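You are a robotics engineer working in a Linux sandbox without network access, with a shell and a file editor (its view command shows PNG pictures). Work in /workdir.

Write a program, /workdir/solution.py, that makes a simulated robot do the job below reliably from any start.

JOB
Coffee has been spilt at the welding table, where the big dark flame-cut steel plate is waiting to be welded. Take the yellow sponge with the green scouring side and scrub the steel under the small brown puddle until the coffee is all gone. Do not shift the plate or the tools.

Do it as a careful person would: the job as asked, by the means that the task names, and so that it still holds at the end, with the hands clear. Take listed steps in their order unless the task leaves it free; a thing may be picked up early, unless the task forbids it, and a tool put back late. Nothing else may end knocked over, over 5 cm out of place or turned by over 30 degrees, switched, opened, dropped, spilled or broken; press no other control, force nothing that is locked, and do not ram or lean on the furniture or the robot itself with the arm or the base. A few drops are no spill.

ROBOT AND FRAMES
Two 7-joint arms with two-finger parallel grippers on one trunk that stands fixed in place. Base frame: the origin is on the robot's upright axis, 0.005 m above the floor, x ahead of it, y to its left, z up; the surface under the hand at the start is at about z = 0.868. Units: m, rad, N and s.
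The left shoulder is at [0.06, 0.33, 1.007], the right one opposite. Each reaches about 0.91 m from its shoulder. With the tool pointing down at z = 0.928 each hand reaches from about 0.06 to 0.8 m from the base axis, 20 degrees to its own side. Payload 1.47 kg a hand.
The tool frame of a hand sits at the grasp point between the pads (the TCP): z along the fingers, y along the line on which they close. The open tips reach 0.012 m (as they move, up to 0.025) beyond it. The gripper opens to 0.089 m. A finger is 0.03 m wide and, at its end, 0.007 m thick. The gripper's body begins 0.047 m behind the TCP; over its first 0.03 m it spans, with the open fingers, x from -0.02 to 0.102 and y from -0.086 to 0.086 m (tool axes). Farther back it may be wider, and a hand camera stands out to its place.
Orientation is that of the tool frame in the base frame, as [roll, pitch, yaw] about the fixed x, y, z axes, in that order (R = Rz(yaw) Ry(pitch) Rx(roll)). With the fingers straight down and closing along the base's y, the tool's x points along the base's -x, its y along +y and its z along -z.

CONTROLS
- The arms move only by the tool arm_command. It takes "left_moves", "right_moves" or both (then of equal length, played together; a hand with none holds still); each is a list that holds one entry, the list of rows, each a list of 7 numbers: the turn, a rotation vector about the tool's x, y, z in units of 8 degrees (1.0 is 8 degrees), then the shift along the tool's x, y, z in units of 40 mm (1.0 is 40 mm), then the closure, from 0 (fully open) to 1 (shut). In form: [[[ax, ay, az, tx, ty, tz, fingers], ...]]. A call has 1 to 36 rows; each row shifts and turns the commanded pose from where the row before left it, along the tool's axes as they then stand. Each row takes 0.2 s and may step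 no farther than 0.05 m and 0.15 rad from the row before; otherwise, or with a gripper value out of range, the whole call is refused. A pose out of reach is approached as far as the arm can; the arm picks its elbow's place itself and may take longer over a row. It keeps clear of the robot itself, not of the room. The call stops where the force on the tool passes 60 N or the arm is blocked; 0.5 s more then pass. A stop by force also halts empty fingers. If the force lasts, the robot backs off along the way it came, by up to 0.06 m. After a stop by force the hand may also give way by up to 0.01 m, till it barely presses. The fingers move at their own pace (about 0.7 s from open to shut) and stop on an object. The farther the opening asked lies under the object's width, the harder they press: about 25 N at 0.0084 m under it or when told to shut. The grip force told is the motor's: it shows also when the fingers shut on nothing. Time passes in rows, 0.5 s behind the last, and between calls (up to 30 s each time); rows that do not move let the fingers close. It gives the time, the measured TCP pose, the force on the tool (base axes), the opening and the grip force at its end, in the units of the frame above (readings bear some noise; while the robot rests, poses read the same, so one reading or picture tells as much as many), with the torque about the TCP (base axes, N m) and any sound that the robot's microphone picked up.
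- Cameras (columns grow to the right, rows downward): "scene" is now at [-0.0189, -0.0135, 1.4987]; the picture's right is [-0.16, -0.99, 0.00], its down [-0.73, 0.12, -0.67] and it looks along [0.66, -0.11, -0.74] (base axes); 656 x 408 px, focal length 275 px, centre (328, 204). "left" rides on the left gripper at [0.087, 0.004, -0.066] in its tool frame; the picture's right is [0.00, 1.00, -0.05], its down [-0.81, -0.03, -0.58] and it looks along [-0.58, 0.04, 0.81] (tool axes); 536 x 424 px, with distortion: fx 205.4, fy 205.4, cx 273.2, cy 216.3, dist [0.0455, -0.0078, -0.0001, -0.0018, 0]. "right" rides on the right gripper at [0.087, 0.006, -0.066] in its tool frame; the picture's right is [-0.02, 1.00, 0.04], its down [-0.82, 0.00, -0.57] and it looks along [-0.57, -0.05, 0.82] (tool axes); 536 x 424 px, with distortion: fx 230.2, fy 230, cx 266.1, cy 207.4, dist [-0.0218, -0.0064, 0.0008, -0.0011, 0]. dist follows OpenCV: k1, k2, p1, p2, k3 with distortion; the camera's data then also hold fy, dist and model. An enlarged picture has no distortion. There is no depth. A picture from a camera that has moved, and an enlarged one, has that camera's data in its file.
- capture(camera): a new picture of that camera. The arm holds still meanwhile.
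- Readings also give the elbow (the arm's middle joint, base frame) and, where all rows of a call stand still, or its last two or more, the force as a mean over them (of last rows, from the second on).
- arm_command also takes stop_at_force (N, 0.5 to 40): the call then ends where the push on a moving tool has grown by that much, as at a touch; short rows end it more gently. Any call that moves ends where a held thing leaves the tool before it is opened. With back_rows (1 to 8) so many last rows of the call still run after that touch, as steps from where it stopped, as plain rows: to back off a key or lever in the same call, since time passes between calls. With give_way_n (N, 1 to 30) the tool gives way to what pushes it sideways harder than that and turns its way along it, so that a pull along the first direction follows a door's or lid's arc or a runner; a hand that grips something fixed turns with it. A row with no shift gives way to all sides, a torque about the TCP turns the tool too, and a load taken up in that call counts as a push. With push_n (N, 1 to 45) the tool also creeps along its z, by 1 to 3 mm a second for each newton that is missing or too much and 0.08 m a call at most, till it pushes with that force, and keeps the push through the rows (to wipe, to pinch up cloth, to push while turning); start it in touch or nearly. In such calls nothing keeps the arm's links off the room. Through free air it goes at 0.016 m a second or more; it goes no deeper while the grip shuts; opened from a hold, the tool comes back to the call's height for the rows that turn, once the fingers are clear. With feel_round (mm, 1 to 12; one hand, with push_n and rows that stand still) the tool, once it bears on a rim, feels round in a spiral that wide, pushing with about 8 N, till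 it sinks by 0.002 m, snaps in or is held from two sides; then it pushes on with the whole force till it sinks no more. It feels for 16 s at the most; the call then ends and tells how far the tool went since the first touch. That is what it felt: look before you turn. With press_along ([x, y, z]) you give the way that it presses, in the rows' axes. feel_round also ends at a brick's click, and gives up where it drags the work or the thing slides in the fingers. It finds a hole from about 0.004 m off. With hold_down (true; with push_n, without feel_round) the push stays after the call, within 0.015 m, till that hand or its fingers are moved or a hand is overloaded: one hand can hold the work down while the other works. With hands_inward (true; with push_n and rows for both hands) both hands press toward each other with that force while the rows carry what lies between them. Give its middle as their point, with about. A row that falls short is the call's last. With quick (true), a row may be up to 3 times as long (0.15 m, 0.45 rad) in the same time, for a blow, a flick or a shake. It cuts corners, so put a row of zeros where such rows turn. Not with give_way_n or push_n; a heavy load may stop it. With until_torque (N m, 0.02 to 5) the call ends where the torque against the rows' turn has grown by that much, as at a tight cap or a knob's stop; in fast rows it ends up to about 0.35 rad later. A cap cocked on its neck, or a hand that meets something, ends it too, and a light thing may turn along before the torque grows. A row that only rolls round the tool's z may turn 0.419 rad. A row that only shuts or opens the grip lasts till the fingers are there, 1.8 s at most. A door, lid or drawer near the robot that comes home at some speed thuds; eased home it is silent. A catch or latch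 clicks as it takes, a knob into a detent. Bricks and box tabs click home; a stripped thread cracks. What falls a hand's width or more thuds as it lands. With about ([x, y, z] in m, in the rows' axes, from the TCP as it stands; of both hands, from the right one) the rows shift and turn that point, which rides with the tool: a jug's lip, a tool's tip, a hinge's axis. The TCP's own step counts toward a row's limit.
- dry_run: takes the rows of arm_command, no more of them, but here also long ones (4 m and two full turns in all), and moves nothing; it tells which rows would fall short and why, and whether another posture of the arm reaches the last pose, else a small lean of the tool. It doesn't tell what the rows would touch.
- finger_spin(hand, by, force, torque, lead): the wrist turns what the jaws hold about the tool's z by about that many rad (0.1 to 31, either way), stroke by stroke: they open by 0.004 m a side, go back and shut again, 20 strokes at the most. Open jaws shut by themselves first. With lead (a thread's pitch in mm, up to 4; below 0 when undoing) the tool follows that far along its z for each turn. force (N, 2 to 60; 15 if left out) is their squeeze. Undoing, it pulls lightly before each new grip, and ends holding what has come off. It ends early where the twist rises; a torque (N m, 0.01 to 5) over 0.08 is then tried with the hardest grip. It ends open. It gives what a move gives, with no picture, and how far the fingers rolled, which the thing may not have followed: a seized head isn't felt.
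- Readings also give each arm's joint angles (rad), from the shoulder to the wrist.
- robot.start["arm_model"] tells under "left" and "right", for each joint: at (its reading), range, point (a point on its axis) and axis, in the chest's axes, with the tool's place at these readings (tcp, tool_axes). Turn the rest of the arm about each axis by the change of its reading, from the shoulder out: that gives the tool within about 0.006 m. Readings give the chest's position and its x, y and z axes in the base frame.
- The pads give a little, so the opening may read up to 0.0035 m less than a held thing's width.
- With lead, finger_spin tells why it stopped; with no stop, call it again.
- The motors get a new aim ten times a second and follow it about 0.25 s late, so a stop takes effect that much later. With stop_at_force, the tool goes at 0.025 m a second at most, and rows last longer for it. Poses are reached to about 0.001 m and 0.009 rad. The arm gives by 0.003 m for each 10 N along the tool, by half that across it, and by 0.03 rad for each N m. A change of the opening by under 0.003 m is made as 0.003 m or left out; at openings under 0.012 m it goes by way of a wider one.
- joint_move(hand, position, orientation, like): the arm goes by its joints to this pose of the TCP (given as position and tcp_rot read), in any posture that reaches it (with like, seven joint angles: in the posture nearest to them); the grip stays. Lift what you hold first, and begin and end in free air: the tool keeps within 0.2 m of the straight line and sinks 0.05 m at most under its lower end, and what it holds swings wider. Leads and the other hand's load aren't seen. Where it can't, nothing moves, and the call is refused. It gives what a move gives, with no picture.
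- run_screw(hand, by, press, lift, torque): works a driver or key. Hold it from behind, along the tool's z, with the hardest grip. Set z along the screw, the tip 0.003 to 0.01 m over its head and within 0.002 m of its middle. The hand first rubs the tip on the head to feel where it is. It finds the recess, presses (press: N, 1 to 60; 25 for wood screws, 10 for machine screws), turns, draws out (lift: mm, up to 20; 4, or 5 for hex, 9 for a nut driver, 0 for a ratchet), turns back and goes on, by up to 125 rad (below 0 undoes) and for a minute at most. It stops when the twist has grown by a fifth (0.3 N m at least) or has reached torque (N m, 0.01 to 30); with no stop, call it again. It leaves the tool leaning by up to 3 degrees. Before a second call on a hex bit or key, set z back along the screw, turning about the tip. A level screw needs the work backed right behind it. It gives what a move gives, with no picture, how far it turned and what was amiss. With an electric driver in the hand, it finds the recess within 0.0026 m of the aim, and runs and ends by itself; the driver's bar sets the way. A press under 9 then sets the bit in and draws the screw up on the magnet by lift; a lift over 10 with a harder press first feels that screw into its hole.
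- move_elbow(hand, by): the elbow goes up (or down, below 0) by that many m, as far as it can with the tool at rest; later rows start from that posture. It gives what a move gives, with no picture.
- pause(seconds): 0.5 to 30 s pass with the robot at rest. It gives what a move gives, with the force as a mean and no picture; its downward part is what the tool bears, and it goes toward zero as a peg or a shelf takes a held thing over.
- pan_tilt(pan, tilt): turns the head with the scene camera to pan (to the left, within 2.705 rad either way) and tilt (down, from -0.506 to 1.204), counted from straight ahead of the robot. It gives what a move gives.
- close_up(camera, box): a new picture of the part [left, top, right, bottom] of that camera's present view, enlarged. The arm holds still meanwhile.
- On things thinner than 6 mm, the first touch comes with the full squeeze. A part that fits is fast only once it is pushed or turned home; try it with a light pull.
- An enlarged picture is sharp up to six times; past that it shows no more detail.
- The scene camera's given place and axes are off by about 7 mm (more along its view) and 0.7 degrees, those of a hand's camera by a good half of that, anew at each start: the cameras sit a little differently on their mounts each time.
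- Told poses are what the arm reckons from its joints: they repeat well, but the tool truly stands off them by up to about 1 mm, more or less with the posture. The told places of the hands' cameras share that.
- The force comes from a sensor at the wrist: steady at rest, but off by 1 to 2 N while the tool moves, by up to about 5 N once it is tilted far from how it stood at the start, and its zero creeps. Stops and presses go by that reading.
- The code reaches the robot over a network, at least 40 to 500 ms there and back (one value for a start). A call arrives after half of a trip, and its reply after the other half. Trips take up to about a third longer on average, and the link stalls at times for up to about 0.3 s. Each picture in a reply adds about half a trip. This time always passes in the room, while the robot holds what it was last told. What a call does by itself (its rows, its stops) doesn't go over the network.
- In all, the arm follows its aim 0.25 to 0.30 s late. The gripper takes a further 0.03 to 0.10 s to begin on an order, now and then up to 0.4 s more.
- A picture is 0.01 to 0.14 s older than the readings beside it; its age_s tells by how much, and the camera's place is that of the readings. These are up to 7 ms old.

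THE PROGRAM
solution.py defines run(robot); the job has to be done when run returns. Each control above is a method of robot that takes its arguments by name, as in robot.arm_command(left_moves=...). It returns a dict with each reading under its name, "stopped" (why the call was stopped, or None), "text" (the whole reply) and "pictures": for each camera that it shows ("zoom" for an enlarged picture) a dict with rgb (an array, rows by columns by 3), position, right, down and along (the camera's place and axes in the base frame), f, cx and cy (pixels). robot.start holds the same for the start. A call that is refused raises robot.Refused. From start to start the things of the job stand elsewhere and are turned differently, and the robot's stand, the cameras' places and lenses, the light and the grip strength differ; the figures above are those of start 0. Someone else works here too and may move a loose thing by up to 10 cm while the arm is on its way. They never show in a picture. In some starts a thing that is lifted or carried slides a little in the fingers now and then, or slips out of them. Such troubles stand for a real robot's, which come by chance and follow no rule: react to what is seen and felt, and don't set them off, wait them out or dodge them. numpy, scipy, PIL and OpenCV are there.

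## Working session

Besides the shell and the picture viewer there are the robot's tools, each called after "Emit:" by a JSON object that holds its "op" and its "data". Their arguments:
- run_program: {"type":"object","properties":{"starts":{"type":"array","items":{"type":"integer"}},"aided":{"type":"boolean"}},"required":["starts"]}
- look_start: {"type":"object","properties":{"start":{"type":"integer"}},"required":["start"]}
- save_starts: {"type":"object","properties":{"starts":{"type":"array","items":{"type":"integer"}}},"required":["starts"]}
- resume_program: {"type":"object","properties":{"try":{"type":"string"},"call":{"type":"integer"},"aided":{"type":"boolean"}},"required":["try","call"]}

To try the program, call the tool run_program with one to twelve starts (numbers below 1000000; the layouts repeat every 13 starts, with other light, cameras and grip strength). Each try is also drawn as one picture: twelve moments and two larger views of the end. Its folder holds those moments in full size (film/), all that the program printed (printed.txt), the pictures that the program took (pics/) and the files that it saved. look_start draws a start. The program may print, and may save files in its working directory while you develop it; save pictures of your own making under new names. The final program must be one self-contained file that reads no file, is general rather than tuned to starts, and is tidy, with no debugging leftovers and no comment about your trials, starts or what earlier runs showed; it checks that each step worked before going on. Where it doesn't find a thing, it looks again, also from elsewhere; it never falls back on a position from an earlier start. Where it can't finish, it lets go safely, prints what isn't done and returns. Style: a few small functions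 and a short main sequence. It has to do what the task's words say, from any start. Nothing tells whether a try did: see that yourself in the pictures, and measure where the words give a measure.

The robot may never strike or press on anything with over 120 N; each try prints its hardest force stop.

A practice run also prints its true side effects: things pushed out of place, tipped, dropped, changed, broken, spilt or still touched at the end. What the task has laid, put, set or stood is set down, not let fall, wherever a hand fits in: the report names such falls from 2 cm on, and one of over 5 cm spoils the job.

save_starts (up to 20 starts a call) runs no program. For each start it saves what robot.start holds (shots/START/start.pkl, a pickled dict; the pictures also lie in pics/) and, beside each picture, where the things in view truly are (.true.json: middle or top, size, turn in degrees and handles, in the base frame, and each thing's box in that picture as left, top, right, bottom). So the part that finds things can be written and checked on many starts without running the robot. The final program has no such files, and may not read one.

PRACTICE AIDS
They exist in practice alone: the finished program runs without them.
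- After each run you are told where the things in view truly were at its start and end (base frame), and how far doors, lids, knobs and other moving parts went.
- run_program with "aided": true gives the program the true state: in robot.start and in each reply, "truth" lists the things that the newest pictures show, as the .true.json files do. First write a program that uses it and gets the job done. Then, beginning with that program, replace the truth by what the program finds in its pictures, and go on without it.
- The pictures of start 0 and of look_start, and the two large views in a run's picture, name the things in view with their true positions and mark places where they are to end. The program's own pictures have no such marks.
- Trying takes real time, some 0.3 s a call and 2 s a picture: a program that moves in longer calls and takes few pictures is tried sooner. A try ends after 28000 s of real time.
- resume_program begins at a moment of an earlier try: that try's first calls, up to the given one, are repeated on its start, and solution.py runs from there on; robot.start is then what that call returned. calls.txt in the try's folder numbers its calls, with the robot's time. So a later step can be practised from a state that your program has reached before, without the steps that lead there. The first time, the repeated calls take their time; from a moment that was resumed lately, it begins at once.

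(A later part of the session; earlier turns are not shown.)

```bash
cd /workdir && cat dev/main.py
```

```text
"""Scrub the coffee off the steel plate with the sponge, and put the sponge back.

A hand's pose is a point, a heading (the way its camera side faces) and a lean (how far the
fingers swing from straight down toward the heading). Leaning lengthens the reach.
"""
from collections import namedtuple
from itertools import combinations, product

import cv2
import numpy as np
from numpy.linalg import norm
from scipy.spatial.transform import Rotation

UP = np.array([0.0, 0.0, 1.0])
OPEN = 0.089           # widest opening of the jaws
ARM_SPAN = 0.635       # shoulder to wrist, with the elbow still a little bent
ARM_FOLDED = 0.22      # shoulder to wrist, with the elbow nearly shut
HAND_LENGTH = 0.247    # wrist to TCP, along the tool
WRIST_OFFSET = 0.076   # wrist to TCP, across the tool
HIGH = 1.30            # height at which a hand passes over everything on a table
SQUEEZE = 0.6          # opening that holds the sponge, as a part of its width
BITE = 0.023           # how far the fingertips reach down the sponge's sides
CARRY = 0.055          # height of the carrying TCP over the plate
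SCRUB_FORCE = 6.0

Sponge = namedtuple("Sponge", "top yaw length width")   # top: the middle of its upper face
Puddle = namedtuple("Puddle", "middle outline")


class Trouble(Exception):
    """A step did not work."""


# ---------------------------------------------------------------- geometry

def flat(heading):
    return np.array([np.cos(heading), np.sin(heading), 0.0])


def nearest_angle(angle, to, period=2 * np.pi):
    return to + (angle - to + period / 2) % period - period / 2


def at_height(point, z):
    return np.r_[point[:2], z]


def tool_axes(heading, lean):
    return Rotation.from_euler("xyz", [np.pi, -lean, heading])


def lens(pic):
    matrix = [[pic["f"], 0, pic["cx"]], [0, pic.get("fy", pic["f"]), pic["cy"]], [0, 0, 1]]
    return np.array(matrix, float), np.array(pic.get("dist", np.zeros(5)), float)


def camera_axes(pic):
    return np.array([pic["right"], pic["down"], pic["along"]], float)


def to_pixels(pic, points):
    local = (np.reshape(points, (-1, 3)) - pic["position"]) @ camera_axes(pic).T
    return cv2.projectPoints(local, np.zeros(3), np.zeros(3), *lens(pic))[0][:, 0]


def to_rays(pic, pixels):
    plain = cv2.undistortPoints(np.array(pixels, float).reshape(-1, 1, 2), *lens(pic))[:, 0]
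    rays = np.c_[plain, np.ones(len(plain))] @ camera_axes(pic)
    return rays / norm(rays, axis=1, keepdims=True)


def to_level(pic, pixels, z):
    """Where the pixels' rays meet the level plane at height z."""
    rays = to_rays(pic, pixels)
    return pic["position"] + rays * (z - pic["position"][2]) / np.minimum(rays[:, 2:], -1e-3)


def crossing(rays):
    """The point nearest to the rays (origin, direction)."""
    across = [np.eye(3) - np.outer(way, way) for _, way in rays]
    pull = sum(matrix @ origin for matrix, (origin, _) in zip(across, rays))
    return np.linalg.lstsq(sum(across), pull, rcond=None)[0]


def rays_through(point, rays, miss=0.025):
    return [(origin, way) for origin, way in rays if norm(np.cross(point - origin, way)) < miss]


def on_a_table(point):
    return 0.7 < point[2] < 1.12


def grown(points, margin):
    ring = [margin * flat(angle) for angle in np.arange(8) * np.pi / 4]
    return (np.reshape(points, (-1, 1, 3)) + ring).reshape(-1, 3)


def area_mask(pic, points):
    """The pixels within the convex hull of the points."""
    hull = cv2.convexHull(to_pixels(pic, points).round().astype(np.int32))
    return cv2.fillConvexPoly(np.zeros(pic["rgb"].shape[:2], np.uint8), hull, 1) > 0


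def corners(sponge):
    along, across = sponge.length * flat(sponge.yaw), sponge.width * flat(sponge.yaw + np.pi / 2)
    return np.array([sponge.top + a * along + b * across for a, b in product((-0.5, 0.5), repeat=2)])


# ---------------------------------------------------------------- seeing

def tints(pic):
    """Log red/green and green/blue, counted from the picture's own grey, and log brightness."""
    red, green, blue = cv2.split(np.log(cv2.GaussianBlur(np.float32(pic["rgb"]), (0, 0), 0.8) + 6))
    tint = np.dstack([red - green, green - blue])
    return np.dstack([tint - np.median(tint[green >= np.median(green)], axis=0), green])


def blobs(mask, least):
    _, labels, stats, _ = cv2.connectedComponentsWithStats(np.uint8(mask))
    return (labels == label for label in np.flatnonzero(stats[:, 4] >= least) if label)


def hull_of(blob):
    return cv2.convexHull(cv2.findNonZero(np.uint8(blob)))[:, 0]


def coffee_in(pic):
    """Pixel outlines of dark yellow-brown patches on even grey. Rust and copper are redder."""
    tint, found = tints(pic), []
    red, yellow, _ = cv2.split(tint)
    for blob in blobs((red + yellow > 0.5) & (red > 0.08) & (yellow > 0.25), 10):
        away = cv2.distanceTransform(np.uint8(~blob), cv2.DIST_L2, 3)
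        ring = tint[(away > 2) & (away < 4 + 0.3 * np.sqrt(blob.sum()))]
        redder, yellower, brighter = np.median(tint[blob], axis=0) - np.median(ring, axis=0)
        grey = np.percentile(norm(ring[:, :2], axis=1), 70) < 0.25
        even = np.ptp(np.percentile(ring[:, 2], [25, 75])) < 0.45
        if grey and even and brighter < -0.5 and redder > 0.15 and yellower > 1.2 * redder:
            found.append(hull_of(blob))
    return found


def sponge_in(pic, z, expected=None):
    """The sponge, taking its top to be at height z. Yellow alone counts only where expected."""
    red, yellow, _ = cv2.split(tints(pic))
    scourer = (yellow - red > 0.42) & (red < -0.15) & (yellow > 0.1)
    foam = (yellow > 0.5) & (abs(red) < 0.4 * yellow)
    for mask in (scourer, scourer | foam):
        for blob in blobs(cv2.morphologyEx(np.uint8(mask), cv2.MORPH_CLOSE, np.ones((3, 3))), 40):
            outline = np.float32(to_level(pic, hull_of(blob), z)[:, :2])
            middle, sides, angle = cv2.minAreaRect(outline)
            yaw = np.radians(angle + 90 * (sides[0] < sides[1]))
            sponge = Sponge(at_height(middle, z), yaw, max(sides), min(sides))
            known = expected is not None and norm(sponge.top - expected) < 0.04
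            fits = 0.06 < sponge.length < 0.14 and 0.022 < sponge.width < 0.1
            solid = blob.sum() > 0.7 * cv2.contourArea(hull_of(blob))
            if fits and solid and norm(middle) < 1.3 and (known or scourer[blob].mean() > 0.04):
                return sponge
    return None


def coffee_left(pic, puddle):
    """The area in square metres that still looks brown in and just around the puddle's place."""
    tint = cv2.GaussianBlur(tints(pic), (0, 0), 2)
    place = area_mask(pic, grown(puddle.outline, 0.008))
    steel = area_mask(pic, grown(puddle.outline, 0.02)) & ~place
    red, yellow, _ = cv2.split(tint - np.median(tint[steel], axis=0))
    brown = place & (red + yellow > 0.2) & (yellow > 0.1)
    return brown.sum() * (norm(puddle.middle - pic["position"]) / pic["f"]) ** 2


def clutter(pic, sponge, shift):
    """The length of sharp edges (things, the table's rim) that the sponge would slide across."""
    edges = cv2.Canny(np.uint8(np.clip(60 * (tints(pic)[..., 2] - 1.5), 0, 255)), 25, 45) > 0
    top, foot = corners(sponge), corners(sponge) - sponge.width / 2 * UP
    way = area_mask(pic, grown([*foot, *(foot + shift)], 0.02))
    way &= ~area_mask(pic, grown([*foot, *top], 0.012))
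    return (edges & way).sum() * norm(sponge.top - pic["position"]) / pic["f"]


# ---------------------------------------------------------------- moving

class Arm:
    """One arm with its hand and camera. Only one arm at a time works low over the table."""

    def __init__(self, robot, hand):
        self.robot, self.hand, self.reply = robot, hand, robot.start
        self.shoulder = np.add(robot.start["chest position"], robot.start["arm_model"][hand]["point"][0])
        self.side = np.sign(self.shoulder[1])
        self.closure, self.heading, self.lean, self.unloaded = 0.0, 0.0, 0.0, 0.0
        self.role, self.other = "idle", None

    def read(self, name):
        return np.array(self.reply[f"{self.hand}_{name}"])

    def bearing(self, point):
        return np.arctan2(*(point - self.shoulder)[1::-1])

    def distance(self, point):
        return norm((point - self.shoulder)[:2])

    def stretch(self, point, heading, lean):
        """How far the wrist is from the shoulder in that pose."""
        along = np.sin(lean) * flat(heading) - np.cos(lean) * UP
        span = point - HAND_LENGTH * along - self.shoulder
        return np.hypot(span @ along, norm(np.cross(span, along)) - WRIST_OFFSET)

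    def reaches(self, point, heading, lean):
        return all(ARM_FOLDED < self.stretch(point + lift * UP, heading, lean) < ARM_SPAN
                   for lift in (0.0, 0.07))

    def holds(self):
        return self.closure > 0 and self.read("gripper_force") > 2.5

    def picture(self):
        return self.robot.capture(camera=self.hand)["pictures"][self.hand]

    def play(self, rows, **options):
        """Play the rows; return why they were stopped, or None."""
        for first in range(0, len(rows), 36):
            moves = [[[*map(float, row), self.closure] for row in rows[first:first + 36]]]
            self.reply = self.robot.arm_command(**{f"{self.hand}_moves": moves}, **options)
            if self.reply["stopped"]:
                break
        return self.reply["stopped"]

    def rows(self, points, heading, lean, step):
        """Rows through the points, none longer than step; the hand turns on the way to the first."""
        point, angles = self.read("position"), self.read("tcp_rot")
        axes = Rotation.from_euler("xyz", angles)
        last, rows = np.r_[point, nearest_angle(angles[2], self.heading), -angles[1]], []
        for goal in (np.r_[target, heading, lean] for target in points):
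            count = int(max(norm((goal - last)[:3]) / step, norm((goal - last)[3:]) / 0.13)) + 1
            for pose in np.linspace(last, goal, count + 1)[1:]:
                turn = (axes.inv() * tool_axes(*pose[3:])).as_rotvec(degrees=True)
                rows.append(np.r_[turn / 8, axes.inv().apply(pose[:3] - point) / 0.04])
                point, axes = pose[:3], tool_axes(*pose[3:])
            last = goal
        self.heading, self.lean = heading, lean
        return rows

    def move(self, points, heading=None, lean=None, step=0.03, **options):
        heading, lean = self.heading if heading is None else heading, self.lean if lean is None else lean
        points = np.reshape(points, (-1, 3))
        stopped = self.play(self.rows(points, heading, lean, step), **options)
        if stopped or norm(self.read("position") - points[-1]) > 0.025:
            raise Trouble(stopped or f"the {self.hand} hand fell short")

    def rise_to(self, z):
        self.move(at_height(self.read("position"), z), step=0.02)

    def lower_to(self, z, force=2.0):
        """Go straight down to z, or until something is touched; tell whether it was."""
        self.unloaded = np.clip(self.read("ft_force")[2], -4, 4)
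        rows = self.rows([at_height(self.read("position"), z)], self.heading, self.lean, 0.004)
        return bool(self.play(rows, stop_at_force=force))

    def rub(self, points, force, step):
        """Go through the points at the present height, pressing down."""
        here = self.read("position")
        path = [here] * 3 + [at_height(point, here[2]) for point in points]
        down = tool_axes(self.heading, self.lean).inv().apply(-UP)
        self.move(path, step=step, push_n=float(max(1, force + self.unloaded)), press_along=down.tolist())

    def jaws(self, opening):
        self.closure = float(1 - opening / OPEN)
        self.play(np.zeros((3, 6)))

    def swing(self, bearing, lean=0.75):
        """Go round the shoulder to a high lookout on that bearing, elbow up."""
        start = self.bearing(self.read("position"))
        bearing = self.side * np.clip(self.side * bearing, -0.35, 1.9)
        for angle in np.linspace(start, bearing, int(abs(bearing - start) / 1.2) + 2)[1:]:
            self.reply = self.robot.joint_move(
                hand=self.hand, position=(at_height(self.shoulder, HIGH) + 0.47 * flat(angle)).tolist(),
                orientation=[np.pi, -lean, float(angle)],
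                like=[float(-self.side * angle), -0.4, 0.0, 1.8, 0.0, 1.75 - lean, 0.0])
        self.heading, self.lean, self.role = bearing, lean, "idle"

    def hover(self, point, heading, lean):
        """Go to the pose, or as near as the arm reaches, with the other arm out of the way."""
        if self.other.role != "parked":
            self.other.retreat()
            self.other.swing(1.1 * self.other.side)
        if self.role != "working":
            self.swing(self.bearing(point))
        self.role, self.other.role = "working", "parked"
        while self.stretch(point, heading, lean) > ARM_SPAN and self.distance(point) > 0.3:
            point = point - 0.005 * flat(self.bearing(point))
        self.move(point, heading, lean, step=0.04)

    def stand_over(self, point, aside=0.0):
        """Hover high, with the point in the camera's view."""
        heading, distance = self.bearing(point), self.distance(point)
        over = self.shoulder + max(distance - 0.08, 0.3) * flat(heading) + aside * flat(heading + np.pi / 2)
        self.hover(at_height(over, HIGH), heading, np.interp(distance, [0.3, 0.7], [0.15, 0.75]))

    def retreat(self):
        if self.role == "working" and self.read("position")[2] < HIGH - 0.02:
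            self.stand_over(self.read("position"))

    def inspect(self, point, aside=0.0):
        """An enlarged picture of the point's surroundings from above."""
        self.stand_over(point, aside)
        pic = self.picture()
        box = np.clip(to_pixels(pic, grown(point, 0.14)), 0, pic["rgb"].shape[1::-1])
        box = [int(edge) for edge in (*box.min(axis=0), *box.max(axis=0))]
        return self.robot.close_up(camera=self.hand, box=box)["pictures"]["zoom"]


def nearer(arms, point):
    return min(arms, key=lambda arm: arm.distance(point))


# ---------------------------------------------------------------- finding

def survey(robot, arms):
    """Yield new pictures: first from where the cameras are, then from ever more lookouts."""
    ahead = robot.start["head pan, tilt"][0]
    yield from (arm.picture() for arm in arms)
    yield robot.capture(camera="scene")["pictures"]["scene"]
    for turn, lean in ((0, 0.75), (0.6, 0.75), (-0.6, 0.75), (0, 0.3), (1.3, 0.5), (-1.3, 0.5)):
        robot.pan_tilt(pan=float(np.clip(ahead + turn, -2.5, 2.5)), tilt=0.85)
        for arm in sorted(arms, key=lambda arm: (arm.role != "working", -arm.side * ahead)):
            arm.retreat()
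            arm.swing(ahead + turn, lean)
            yield arm.picture()
            yield robot.capture(camera="scene")["pictures"]["scene"]


def likely_spots(rays):
    """Points at table height where rays from different places meet, the best supported first."""
    spots = [crossing(pair) for pair in combinations(rays, 2) if pair[0][1] @ pair[1][1] < 0.97]
    groups = sorted((rays_through(spot, rays) for spot in spots), key=len, reverse=True)
    spots = [crossing(group) for group in groups if len(group) > 1]
    return [spot for spot in spots if on_a_table(spot)]


def ray_to(pic, hull):
    moments = cv2.moments(hull)
    return pic["position"], to_rays(pic, np.array([moments["m10"], moments["m01"]]) / max(moments["m00"], 1))[0]


def measure_puddle(arm, spot):
    """The puddle at the spot, placed by two views from either side, or None if it is no puddle."""
    pics = [arm.inspect(spot, aside * arm.side) for aside in (0.11, -0.11)]
    patches = [coffee_in(pic) for pic in pics]
    if not all(patches):
        return None
    largest = [max(hulls, key=cv2.contourArea) for hulls in patches]
    rays = [ray_to(pic, hull) for pic, hull in zip(pics, largest)]
    middle = crossing(rays)
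    width = min(cv2.minAreaRect(np.float32(to_level(pics[0], largest[0], middle[2])[:, :2]))[1])
    if len(rays_through(middle, rays, 0.006)) < 2 or not 0.025 < width < 0.15 or not on_a_table(middle):
        return None
    outline = np.vstack([to_level(pic, np.vstack(hulls), middle[2]) for pic, hulls in zip(pics, patches)])
    return Puddle(middle, outline[norm(outline - middle, axis=1) < 1.5 * width])


def find_puddle(robot, arms):
    rays, visited = [], []
    for pic in survey(robot, arms):
        rays += [ray_to(pic, hull) for hull in coffee_in(pic)]
        for spot in likely_spots(rays):
            arm = nearer(arms, spot)
            if 0.2 < arm.distance(spot) < 1.0 and all(norm(spot - old) > 0.03 for old in visited):
                visited.append(spot)
                puddle = measure_puddle(arm, spot)
                if puddle:
                    return puddle
    raise Trouble("no puddle of coffee was found within reach")


def find_sponge(robot, arms, puddle):
    """The sponge as seen from above. Until it is felt, its top is taken as level with the plate's."""
    for pic in survey(robot, arms):
        sponge = sponge_in(pic, puddle.middle[2])
        for _ in range(3):
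            if sponge is None:
                break
            aim, arm = sponge.top, nearer(arms, puddle.middle)
            if arm.distance(aim) > 0.8:
                arm = nearer(arms, aim)
            sponge = sponge_in(arm.inspect(aim), aim[2], aim)
            if sponge and norm(sponge.top - aim) < 0.05:
                return sponge
    raise Trouble("the sponge was not found")


# ---------------------------------------------------------------- planning

def scrub_path(puddle, heading):
    """Close strokes over the whole puddle, first along the heading and then across it."""
    path = []
    for way in (heading, heading + np.pi / 2):
        axes = np.array([flat(way), flat(way + np.pi / 2)])
        spread = (puddle.outline - puddle.middle) @ axes.T
        (back, right), (front, left) = spread.min(axis=0), spread.max(axis=0)
        for lane in np.linspace(right, left, int((left - right) / 0.015) + 2):
            path += [puddle.middle + [end, lane] @ axes for end in (back, front)]
    return path + [puddle.middle]


def grasp_heading(arm, sponge):
    return nearest_angle(sponge.yaw, arm.bearing(sponge.top), np.pi)


def plan_grasp(arms, places, puddle):
    """The arm and the least lean that serve the sponge's places and the puddle alike, or None."""
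    for lean, arm in product(np.linspace(0, 0.9, 10), sorted(arms, key=lambda a: a.distance(puddle.middle))):
        heading = arm.bearing(puddle.middle)
        poses = [(place.top, grasp_heading(arm, place)) for place in places]
        poses.append((max(puddle.outline, key=arm.distance), heading))
        if all(arm.reaches(*pose, lean) for pose in poses):
            return arm, lean
    return None


def plan_slide(arms, sponge, puddle):
    """The nearest place, over bare table, where an arm that reaches the puddle can grasp the sponge."""
    arm = nearer(arms, sponge.top)
    arm.stand_over(sponge.top - 0.15 * flat(arm.bearing(sponge.top)))
    pic, options = arm.picture(), []
    seen = sponge_in(pic, sponge.top[2], sponge.top) or sponge
    for way in map(flat, np.arange(16) * np.pi / 8):
        for length in np.arange(0.03, 0.3, 0.01):
            if plan_grasp(arms, [sponge._replace(top=sponge.top + far * way) for far in (length - 0.025, length)], puddle):
                options.append((clutter(pic, seen, length * way), length, sponge.top + length * way))
                break
    options = [option for option in options if option[0] < 0.15]
    if not options:
        raise Trouble("there is no clear way to bring the sponge within reach")
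    return min(options, key=lambda option: 2 * option[0] + option[1])[2]


# ---------------------------------------------------------------- handling

def touch_top(arm, sponge, heading, lean):
    """Rest the half-shut fingertips on the sponge; return the height of its top."""
    arm.hover(sponge.top + 0.12 * UP, heading, lean)
    arm.jaws(0.5 * sponge.width)
    arm.hover(sponge.top + 0.08 * UP, heading, lean)
    if not arm.lower_to(sponge.top[2] + 0.005):
        raise Trouble("the sponge was not felt where it was seen")
    return arm.read("position")[2] - 0.023 * np.cos(lean) - 0.015 * np.sin(lean)


def back_off(arm):
    here = arm.read("position")
    arm.move([here + 0.035 * UP, here + 0.08 * UP - 0.05 * np.sin(arm.lean) * flat(arm.heading)])


def slide(arms, sponge, goal):
    """Draw the sponge over the table with the fingertips."""
    arm = nearer(arms, sponge.top)
    far = max(sponge.top, goal, key=arm.distance)
    heading = arm.bearing(far)
    if arm.distance(far) > 0.93:
        raise Trouble("the sponge is out of reach")
    lean = next((lean for lean in np.linspace(0, 1, 11) if arm.reaches(far, heading, lean)), 1.1)
    touch_top(arm, sponge, heading, lean)
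    arm.rub([arm.read("position") + goal - sponge.top], force=4.0, step=0.008)
    back_off(arm)
    arm.jaws(OPEN)


def take(arm, sponge, lean):
    """Feel the sponge's height, look once more, and grip it by its long sides. Return where it lay."""
    top = touch_top(arm, sponge, grasp_heading(arm, sponge), lean)
    touched = arm.read("position")[2]
    back_off(arm)
    arm.jaws(OPEN)
    seen = sponge_in(arm.picture(), top, at_height(sponge.top, top))
    if seen is None or norm((seen.top - sponge.top)[:2]) > 0.015 or abs(np.sin(seen.yaw - sponge.yaw)) > 0.2:
        raise Trouble("the sponge has moved")
    arm.move(at_height(seen.top, touched + 0.01), nearest_angle(seen.yaw, arm.heading, np.pi))
    if arm.lower_to(touched - BITE, force=3.0):
        raise Trouble("the fingers met something beside the sponge")
    arm.jaws(SQUEEZE * seen.width)
    if not arm.holds():
        raise Trouble("the fingers shut on nothing")
    return seen


def carry(arm, point, heading, height):
    """Carry the sponge low over the table and the plate, and lower it at the point until it rests."""
    arm.rise_to(height)
    arm.move(at_height(point, height), heading)
    if not arm.holds():
        raise Trouble("the sponge has slipped out")
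    if not arm.lower_to(point[2] - 0.02):
        raise Trouble("nothing was felt under the sponge")


def scrub(arm, puddle, level):
    heading = arm.bearing(puddle.middle)
    carry(arm, puddle.middle, heading, level + CARRY)
    path = scrub_path(puddle, heading)
    for strokes in (path, path[::-1]):
        arm.rub(strokes, SCRUB_FORCE, step=0.02)
        if not arm.holds() or arm.read("ft_force")[2] - arm.unloaded < SCRUB_FORCE / 3:
            raise Trouble("the sponge did not stay pressed on the steel")


def let_go(arm):
    """Set down what the hand holds where it is, and lift the open hand off."""
    if arm.holds() and arm.read("ft_force")[2] - arm.unloaded < 2:
        arm.lower_to(arm.read("position")[2] - 0.1)
    arm.jaws(OPEN)
    back_off(arm)


def put_back(arm, place):
    carry(arm, place.top, grasp_heading(arm, place), arm.read("position")[2] + 0.03)
    arm.jaws(OPEN)
    back_off(arm)


def clean(robot, arms, puddle):
    home = place = None
    for _ in range(8):
        try:
            sponge = find_sponge(robot, arms, puddle)
            plan = plan_grasp(arms, [sponge, place or sponge], puddle)
            if plan is None:
                home = home or place or sponge
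                slide(arms, sponge, plan_slide(arms, sponge, puddle))
                continue
            arm, lean = plan
            sponge = take(arm, sponge, lean)
            place = place or sponge
            scrub(arm, puddle, max(puddle.middle[2], sponge.top[2] - 0.01))
            put_back(arm, place)
            if coffee_left(arm.inspect(puddle.middle), puddle) < 4e-6:
                return home or place
        except Trouble as trouble:
            print("Trying again:", trouble)
            for arm in arms:
                if arm.role == "working":
                    let_go(arm)
                    arm.retreat()
    raise Trouble("the coffee is not all gone")


def run(robot):
    left, right = arms = Arm(robot, "left"), Arm(robot, "right")
    left.other, right.other = right, left
    try:
        puddle = find_puddle(robot, arms)
        home = clean(robot, arms, puddle)
        sponge = find_sponge(robot, arms, puddle)
        if norm((sponge.top - home.top)[:2]) > 0.025:
            slide(arms, sponge, home.top)
        print("Done.")
    except (Trouble, robot.Refused) as trouble:
        print("Not done:", trouble)
    for arm in arms:
        arm.retreat()
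```

```bash
cd /workdir && cat dev/wrap.py && cat lg.sh ed.py mont.py && cat dev/data.py && cat t3.py && ls runs
```

```text
# ---- development logging
import time as _time
_log = []
def _fmt(v):
    if isinstance(v, Arm): return v.hand
    if isinstance(v, Puddle): return f'Puddle({v.middle.round(3)} size {np.ptp(v.outline, axis=0).round(3)})'
    if isinstance(v, Sponge): return f'Sponge({v.top.round(4)} yaw {np.degrees(v.yaw):.0f} {v.length:.3f}x{v.width:.3f})'
    if isinstance(v, dict): return 'pic'
    if isinstance(v, np.ndarray): return str(v.round(4)) if v.size < 8 else 'arr'
    if isinstance(v, (tuple, list)): return '(' + ','.join(map(_fmt, v)) + ')' if len(v) < 5 else 'list'
    if isinstance(v, float): return f'{v:.4g}'
    return str(v)[:24]
def _trace(name):
    f = globals()[name]
    def g(*a, **k):
        _log.append(f'> {name} ' + ' '.join(map(_fmt, a)))
        r = f(*a, **k)
        _log.append(f'< {name} = {_fmt(r)}')
        return r
    globals()[name] = g
for _n in 'find_puddle find_sponge plan_slide touch_top slide take scrub let_go put_back coffee_left measure_puddle shifted'.split():
    if _n in globals(): _trace(_n)
class _Spy:
    def __init__(s, r): s.r, s.start, s.Refused, s.n = r, r.start, r.Refused, 0
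    def __getattr__(s, name):
        def call(**k):
            s.n += 1
            try: r = getattr(s.r, name)(**k)
            except s.Refused as e:
                _log.append(f'  {s.n} {name} REFUSED {e}'); raise
            h = k.get('hand') or ('left' if 'left_moves' in k else 'right' if 'right_moves' in k else None)
            o = {a: round(b, 1) for a, b in k.items() if a in ('push_n', 'stop_at_force')}
            if h: _log.append(f"  {s.n} {name[:5]} {h[0]} t={r['t']} p={r[h+'_position']} r={r[h+'_tcp_rot'][1:]} F={r[h+'_ft_force']} T={r[h+'_wrist_torque']} w={r[h+'_width']} g={r[h+'_gripper_force']} q={[round(v, 2) for v in r[h+'_joint angles']]} {o or ''} {(r['stopped'] or '')[:110]} {[(a, b) for a, b in r.items() if 'sound' in a or 'short' in a or 'heard' in a] or ''}")
            else: _log.append(f"  {s.n} {name} {k.get('camera', '')} " + ' '.join(str({a: b for a, b in t.items() if a != 'name'}) for t in r.get('truth') or [] if t['name'] == 'sponge'))
            if h and 'truth' in s.start and r[h+'_gripper_force'] > 2.5:
                s.n += 1; c = s.r.capture(camera=h); R = Rotation.from_euler('z', r[h+'_tcp_rot'][2]).inv()
                for t in c['truth']:
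                    if t['name'] == 'sponge': _log.append(f"      inhand {(R.apply(np.array(t['centre']) - r[h+'_position'])*1000).round()} top {1000*(t['top_z']-t['centre'][2]):.0f}")
            for t in r.get('truth') or []:
                if 'crank' in t['name'] and (t['centre'], t['yaw']) != s.__dict__.get('plate'):
                    s.plate = t['centre'], t['yaw']; _log.append(f'< PLATE {s.plate}')
            return r
        return call
_run = run
def run(robot):
    try: _run(_Spy(robot))
    finally: open('log.txt', 'w').write('\n'.join(_log) + f'\ncpu {_time.process_time():.1f}\n')
#!/bin/bash
# lg.sh run from to : compact log
grep -v 'clutter' runs/$1/log.txt | sed -E "s/ q=\[[^]]*\]//; s/ T=\[[^]]*\]//; s/'corners'.*//; s/stopped in row ([0-9]+) \((left|right) hand\): /row\1 /; s/the force on the tool changed.*/touch/; s/stop_at_force/saf/; s/; the commanded.*//" | grep -v ' capture [a-z]* *$' | sed -n "$2,$3p"
def edit(pairs, path='/workdir/dev/main.py'):
    s = open(path).read()
    for p in pairs:
        if len(p) == 2:
            assert s.count(p[0]) == 1, (s.count(p[0]), p[0]); s = s.replace(*p)
        else:
            a, b, new = p
            assert s.count(a) == 1, (s.count(a), a)
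            i = s.index(a); j = s.index(b, i + len(a)) if b else len(s)
            s = s[:i] + new + s[j:]
    open(path, 'w').write(s)
import sys, cv2, numpy as np, os
# mont.py out cols width files...
out, cols, w = sys.argv[1], int(sys.argv[2]), int(sys.argv[3])
ims=[]
for f in sys.argv[4:]:
    im=cv2.imread(f); h=int(im.shape[0]*w/im.shape[1])
    im=cv2.resize(im,(w,h),interpolation=cv2.INTER_AREA if w<im.shape[1] else cv2.INTER_CUBIC)
    parts=f.split('/')
    cv2.putText(im,(parts[1] if len(parts)>2 else '')+' '+os.path.basename(f)[:-4],(4,14),0,0.45,(0,255,255),1)
    ims.append(im)
H=max(i.shape[0] for i in ims)
ims=[np.pad(i,((0,H-i.shape[0]),(0,0),(0,0))) for i in ims]
while len(ims)%cols: ims.append(np.zeros_like(ims[0]))
cv2.imwrite(out,np.vstack([np.hstack(ims[i:i+cols]) for i in range(0,len(ims),cols)]))
import glob, json, re, pickle, cv2, numpy as np
PUD = {0:[0.623,-0.117,0.895],1:[0.885,-0.229,0.961],2:[0.815,0.547,1.003],3:[0.658,-0.064,0.91],4:[0.665,-0.67,0.987],5:[0.05,-0.922,0.978],6:[0.63,-0.704,0.98],7:[0.65,-0.65,0.969],8:[0.839,-0.113,0.958],9:[0.547,-0.788,1.004],10:[0.554,-0.177,0.879],11:[0.662,-0.682,0.961],12:[0.583,-0.169,0.854]}
SP = {}
for s in range(13):
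    for c in ('scene','left','right'):
        for t in json.load(open(f'/workdir/shots/{s}/pics/000_{c}.true.json'))['things']:
            if t['name']=='sponge': SP[s]=t
def load(f):
    p={k:(np.array(v) if isinstance(v,list) else v) for k,v in json.load(open(f[:-4]+'.json')).items()}
    p['rgb']=cv2.imread(f)[:,:,::-1].copy(); p['file']=f
    return p
def allpics(pat='006_*'):
    for d in sorted(glob.glob('/workdir/shots/*')):
        s=int(d.split('/')[-1])
        for c,p in pickle.load(open(d+'/start.pkl','rb'))['pictures'].items():
            p['file']=f'shots/{s}/pics/000_{c}.png'; yield s,p
    for f in sorted(glob.glob(f'runs/{pat}/pics/*.png')):
        if '/000_' in f or 'zoom' in f: continue
        yield int(re.search(r'start(\d+)',f)[1]),load(f)
import sys; sys.path.insert(0,'dev')
from data import *
from main import *
import collections
tp=collections.Counter(); 
for s,p in allpics():
    P=np.array(PUD[s%13]); S=np.array(SP[s%13]['centre']); S[2]=SP[s%13]['top_z']
    for h in coffee_in(p):
        X=to_level(p,cv2.minAreaRect(h)[0],P[2])[0]
        if norm(X-P)<0.05: tp['pud']+=1
        else:
            tp['fpud']+=1
            if norm(X[:2])<1.4: print('FP pud',p['file'],h.mean(0).round(),(X-P).round(2))
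    sp=sponge_in(p,P[2])
    if sp:
        if norm(sp.top-S)<0.05: tp['sp']+=1
        else: print('FP sponge',p['file'],(sp.top-S).round(2),to_pixels(p,sp.top).round())
    tp['n']+=1
print(tp)
002_start11
003_start0
004_start0
005_start11
006_start1
006_start10
006_start11
006_start12
006_start2
006_start3
006_start4
006_start5
006_start6
006_start7
006_start8
006_start9
008_start0
008_start1
008_start7
009_start11
009_start2
009_start4
009_start5
009_start6
009_start7
009_start8
009_start9
```

```bash
cd /workdir && ./lg.sh 009_start6 1 100 | cut -c1-200; ls runs/009_start6/pics | grep png
```

```text
> find_puddle <<run_path>._Spy object  (left,right)
  1 capture left {'centre': [0.689, -0.157, 0.968], 
  2 capture right {'centre': [0.689, -0.157, 0.968], 
  3 capture scene {'centre': [0.689, -0.157, 0.968], 
  4 pan_tilt  {'centre': [0.689, -0.157, 0.968], 
  5 joint r t=5.7 p=[0.4719, -0.5573, 1.3003] r=[-0.75, -0.501] F=[0.3, -0.4, -0.3] w=0.0887 g=0.0   
< PLATE ([0.683, -0.623, 0.965], 142.0)
  6 capture right {'centre': [0.689, -0.157, 0.968], 
  7 capture scene {'centre': [0.689, -0.157, 0.968], 
  8 joint l t=9.8 p=[0.5019, 0.1688, 1.3002] r=[-0.747, -0.351] F=[-0.2, 0.0, 0.0] w=0.0887 g=0.1   
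  9 capture left {'centre': [0.689, -0.157, 0.968], 
  10 capture scene {'centre': [0.689, -0.157, 0.968], 
  11 pan_tilt  {'centre': [0.689, -0.157, 0.968], 
  12 joint r t=14.1 p=[0.5279, -0.2853, 1.3003] r=[-0.747, 0.093] F=[0.2, -0.3, -0.2] w=0.0887 g=0.1   
  13 capture right {'centre': [0.689, -0.157, 0.968], 
  14 capture scene {'centre': [0.689, -0.157, 0.968], 
  15 joint l t=16.8 p=[0.5281, 0.3748, 1.2998] r=[-0.745, 0.096] F=[-0.1, 0.2, 0.0] w=0.0887 g=0.2   
  16 capture left {'centre': [0.689, -0.157, 0.968], 
  17 capture scene {'centre': [0.689, -0.157, 0.968], 
  18 pan_tilt  {'centre': [0.689, -0.157, 0.968], 
  19 joint r t=22.2 p=[0.2732, -0.7497, 1.3003] r=[-0.751, -1.105] F=[0.7, -0.4, -0.3] w=0.0887 g=0.2   
  20 capture right {'centre': [0.689, -0.157, 0.968], 
  21 capture scene {'centre': [0.689, -0.157, 0.968], 
  22 joint l t=24.8 p=[0.5017, 0.169, 1.3] r=[-0.75, -0.355] F=[-0.3, 0.5, 0.1] w=0.0887 g=0.1   
  23 capture left {'centre': [0.689, -0.157, 0.968], 
  24 capture scene {'centre': [0.689, -0.157, 0.968], 
  25 pan_tilt  {'centre': [0.689, -0.157, 0.968], 
  26 joint r t=29.3 p=[0.4719, -0.5579, 1.2994] r=[-0.3, -0.505] F=[0.2, -0.4, 0.0] w=0.0887 g=0.0   
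  27 capture right {'centre': [0.689, -0.157, 0.968], 
  28 capture scene {'centre': [0.689, -0.157, 0.968], 
  29 joint l t=31.4 p=[0.5018, 0.1697, 1.3006] r=[-0.304, -0.351] F=[0.1, 0.1, 0.0] w=0.0887 g=0.1   
  30 capture left {'centre': [0.689, -0.157, 0.968], 
  31 capture scene {'centre': [0.689, -0.157, 0.968], 
  32 pan_tilt  {'centre': [0.689, -0.157, 0.968], 
  33 joint r t=35.9 p=[0.5009, -0.169, 1.3001] r=[-0.499, 0.351] F=[0.5, 0.0, -0.2] w=0.0887 g=0.1   
  34 capture right {'centre': [0.689, -0.157, 0.968], 
  35 capture scene {'centre': [0.689, -0.157, 0.968], 
  36 joint l t=39.3 p=[0.3889, 0.6655, 1.3003] r=[-0.499, 0.794] F=[0.1, 0.3, 0.2] w=0.0887 g=0.2   
  37 capture left {'centre': [0.689, -0.157, 0.968], 
  38 capture scene {'centre': [0.689, -0.157, 0.968], 
  39 pan_tilt  {'centre': [0.689, -0.157, 0.968], 
  40 joint r t=45.5 p=[0.4122, -0.6419, 1.3005] r=[-0.503, -0.724] F=[0.2, 0.1, -0.5] w=0.0887 g=0.0   
  41 joint r t=47.7 p=[-0.0483, -0.7869, 1.2999] r=[-0.501, -1.803] F=[0.1, 0.0, -0.2] w=0.0887 g=0.0   
  42 capture right {'centre': [0.689, -0.157, 0.968], 
  43 capture scene {'centre': [0.689, -0.157, 0.968], 
  44 joint l t=51.1 p=[0.502, 0.1693, 1.2998] r=[-0.496, -0.345] F=[0.2, 0.2, 0.1] w=0.0887 g=0.0   
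  45 capture left {'centre': [0.689, -0.157, 0.968], 
  46 capture scene {'centre': [0.689, -0.157, 0.968], 
cpu 2.2
000_left.png
000_right.png
000_scene.png
001_left.png
002_right.png
003_scene.png
007_right.png
008_scene.png
010_left.png
011_scene.png
014_right.png
015_scene.png
017_left.png
018_scene.png
022_right.png
023_scene.png
025_left.png
026_scene.png
029_right.png
030_scene.png
032_left.png
033_scene.png
036_right.png
037_scene.png
039_left.png
040_scene.png
045_right.png
046_scene.png
048_left.png
049_scene.png
```

```bash
cd /workdir && for s in 2 4 5 7 8 9 11; do echo == $s; grep -E '^<|inhand|cpu' runs/009_start$s/log.txt | cut -c1-140 | tr '\n' ';' | sed 's/ \+/ /g'; echo; done
```

```text
== 2
< PLATE ([0.734, 0.624, 0.988], -141.0);< measure_puddle = Puddle([0.803 0.56 1.011] size [0.061 0.067 0. ]);< find_puddle = Puddle([0.803 0.56 1.011] size [0.061 0.067 0. ]);< find_sponge = Sponge([0.3467 0.6691 1.0113] yaw 133 0.101x0.069);< touch_top = 1.007; inhand [ 7. 0. -23.] top 18;< take = Sponge([0.3513 0.6632 1.0066] yaw 133 0.101x0.069); inhand [ 8. 0. -27.] top 20; inhand [ 8. 0. -26.] top 20; inhand [ 8. -0. -26.] top 19; inhand [ 9. -0. -22.] top 18; inhand [ 8. -1. -21.] top 18; inhand [ 6. 1. -21.] top 18; inhand [ 7. -2. -21.] top 18; inhand [ 10. -0. -21.] top 18; inhand [ 10. -0. -22.] top 18;< scrub = None; inhand [ 8. -0. -26.] top 20; inhand [ 8. -0. -27.] top 21; inhand [ 8. 0. -26.] top 19;< put_back = None;< coffee_left = 0;< find_sponge = Sponge([0.342 0.6646 1.0113] yaw 134 0.101x0.069);cpu 1.5;
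== 4
< PLATE ([0.729, -0.587, 0.972], 137.0);< measure_puddle = Puddle([ 0.677 -0.667 0.997] size [0.071 0.056 0. ]);< find_puddle = Puddle([ 0.677 -0.667 0.997] size [0.071 0.056 0. ]);< find_sponge = Sponge([ 0.6472 -0.2767 0.9975] yaw 58 0.102x0.069);< touch_top = 0.9898; inhand [ -5. 0. -24.] top 17;< take = Sponge([ 0.6404 -0.2732 0.9898] yaw 58 0.105x0.071); inhand [ -5. 0. -28.] top 21; inhand [ -4. 0. -28.] top 20; inhand [ -4. 0. -27.] top 19; inhand [ -4. -1. -23.] top 18; inhand [ -5. -2. -22.] top 18; inhand [ -6. 1. -22.] top 18; inhand [ -5. -2. -22.] top 18; inhand [ -5. 0. -23.] top 18; inhand [ -3. 0. -23.] top 18;< scrub = None; inhand [ -5. -0. -29.] top 21; inhand [ -4. 0. -28.] top 20; inhand [ -5. 0. -27.] top 19;< put_back = None;< coffee_left = 0;< find_sponge = Sponge([ 0.643 -0.272 0.9975] yaw 59 0.101x0.069);cpu 1.8;
== 5
< PLATE ([0.144, -0.915, 0.963], 91.0);< measure_puddle = Puddle([ 0.056 -0.926 0.971] size [0.062 0.066 0. ]);< find_puddle = Puddle([ 0.056 -0.926 0.971] size [0.062 0.066 0. ]);< find_sponge = Sponge([ 0.4928 -0.8171 0.9708] yaw 93 0.100x0.068);< touch_top = 0.9816; inhand [ -2. 0. -22.] top 17;< take = Sponge([ 0.4919 -0.8207 0.9816] yaw 93 0.094x0.064); inhand [ -2. -0. -27.] top 20; inhand [ -2. -0. -27.] top 20; inhand [ -2. 0. -26.] top 19; inhand [ -1. -0. -21.] top 17; inhand [ -2. -1. -20.] top 17; inhand [ -3. 1. -20.] top 17; inhand [ -2. -1. -21.] top 17; inhand [ -1. 0. -21.] top 17; inhand [ -0. -0. -20.] top 17;< scrub = None; inhand [ -2. -0. -27.] top 21; inhand [ -2. -0. -27.] top 21; inhand [ -2. 0. -27.] top 20;< put_back = None;< coffee_left = 0;< find_sponge = Sponge([ 0.4972 -0.8208 0.9708] yaw 93 0.099x0.068);cpu 1.6;
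== 7
< PLATE ([0.716, -0.569, 0.955], 141.0);< measure_puddle = Puddle([ 0.664 -0.648 0.971] size [0.074 0.069 0. ]);< find_puddle = Puddle([ 0.664 -0.648 0.971] size [0.074 0.069 0. ]);< find_sponge = Sponge([ 0.8162 -0.0952 0.9712] yaw 76 0.099x0.068);< plan_slide = [ 0.7662 -0.0952 0.9712];< touch_top = 0.9715;< slide = None;< find_sponge = Sponge([ 0.7682 -0.0968 0.9712] yaw 76 0.099x0.067);< touch_top = 0.9733; inhand [ -3. -0. -26.] top 18;< take = Sponge([ 0.7648 -0.0946 0.9733] yaw 76 0.098x0.067); inhand [ -2. -1. -28.] top 19; inhand [ -1. -3. -29.] top 20; inhand [ -1. -0. -28.] top 19; inhand [ 0. -1. -24.] top 18; inhand [ -1. -2. -24.] top 18; inhand [ -0. -2. -24.] top 18; inhand [ -2. 1. -24.] top 19; inhand [ -1. 1. -24.] top 18; inhand [ 1. -1. -24.] top 18; inhand [ -3. -1. -24.] top 18; inhand [ 0. -0. -24.] top 18;< scrub = None; inhand [ -1. -1. -28.] top 20; inhand [ -2. 0. -29.] top 20; inhand [ -1. -0. -27.] top 18;< put_back = None;< coffee_left = 0;< find_sponge = Sponge([ 0.7668 -0.0971 0.9712] yaw 78 0.099x0.067);< touch_top = 0.9713;< slide = None;cpu 3.0;
== 8
< PLATE ([0.832, -0.019, 0.944], 177.0);< measure_puddle = Puddle([ 0.84 -0.111 0.964] size [0.076 0.061 0. ]);< find_puddle = Puddle([ 0.84 -0.111 0.964] size [0.076 0.061 0. ]);< find_sponge = Sponge([0.5168 0.143 0.9639] yaw 161 0.098x0.066);< touch_top = 0.9615; inhand [ -1. 0. -23.] top 17;< take = Sponge([0.5198 0.1418 0.9615] yaw 161 0.100x0.068); inhand [ 0. -0. -26.] top 19; inhand [ 0. 1. -26.] top 19; inhand [ 0. -0. -26.] top 19; inhand [ 1. 0. -21.] top 17; inhand [ 1. -1. -21.] top 17; inhand [ -1. 1. -21.] top 17; inhand [ -1. -1. -21.] top 18; inhand [ 2. 1. -21.] top 16; inhand [ 3. 0. -21.] top 17;< scrub = None; inhand [ -0. -0. -26.] top 19; inhand [ 0. 0. -27.] top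 20; inhand [ 0. -0. -25.] top 18;< put_back = None;< coffee_left = 0;< find_sponge = Sponge([0.5189 0.1441 0.9639] yaw 162 0.098x0.066);cpu 1.7;
== 9
< PLATE ([0.614, -0.705, 0.989], 135.0);< measure_puddle = Puddle([ 0.554 -0.783 1.006] size [0.06 0.054 0. ]);< find_puddle = Puddle([ 0.554 -0.783 1.006] size [0.06 0.054 0. ]);< find_sponge = Sponge([ 0.8141 -0.3237 1.0057] yaw 35 0.102x0.070);< touch_top = 1.007; inhand [ -1. -0. -27.] top 18;< take = Sponge([ 0.812 -0.3227 1.0074] yaw 35 0.102x0.069); inhand [ -0. 1. -30.] top 21; inhand [ 1. -1. -30.] top 21; inhand [ 0. 0. -29.] top 20; inhand [ 2. -0. -24.] top 18; inhand [ 1. -2. -24.] top 19; inhand [ -1. 1. -24.] top 19; inhand [ -0. -2. -24.] top 19; inhand [ -1. 0. -24.] top 19; inhand [ 2. -0. -24.] top 18;< scrub = None; inhand [ 0. 1. -30.] top 21; inhand [ 0. -0. -31.] top 21; inhand [ 0. -1. -29.] top 20;< put_back = None;< coffee_left = 0;< find_sponge = Sponge([ 0.8125 -0.3229 1.0057] yaw 36 0.102x0.070);cpu 1.5;
== 11
< PLATE ([0.721, -0.599, 0.946], 139.0);< measure_puddle = Puddle([ 0.669 -0.677 0.96 ] size [0.075 0.062 0. ]);< find_puddle = Puddle([ 0.669 -0.677 0.96 ] size [0.075 0.062 0. ]);< find_sponge = Sponge([ 0.9033 -0.1385 0.9597] yaw 17 0.100x0.068);< plan_slide = [ 0.8756 -0.15 0.9597];< touch_top = 0.9646;< slide = None;< find_sponge = Sponge([ 0.8759 -0.1476 0.9597] yaw 17 0.100x0.068);< touch_top = 0.9651; inhand [ 2. 1. -25.] top 17;< take = Sponge([ 0.8725 -0.149 0.9651] yaw 17 0.097x0.066); inhand [ 3. 1. -28.] top 19; inhand [ 3. 0. -28.] top 19; inhand [ 3. 0. -27.] top 19; inhand [ 4. 0. -23.] top 18; inhand [ 3. -0. -23.] top 18; inhand [ 2. 2. -23.] top 18; inhand [ 2. -1. -23.] top 18; inhand [ 4. 1. -23.] top 17; inhand [ 4. 1. -23.] top 18;< scrub = None; inhand [ 3. 1. -28.]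 top 19; inhand [ 3. 1. -28.] top 20; inhand [ 4. 1. -27.] top 18;< put_back = None;< coffee_left = 0;< find_sponge = Sponge([ 0.8773 -0.1485 0.9597] yaw 17 0.099x0.068);< touch_top = 0.9653;< slide = None;cpu 2.6;
```

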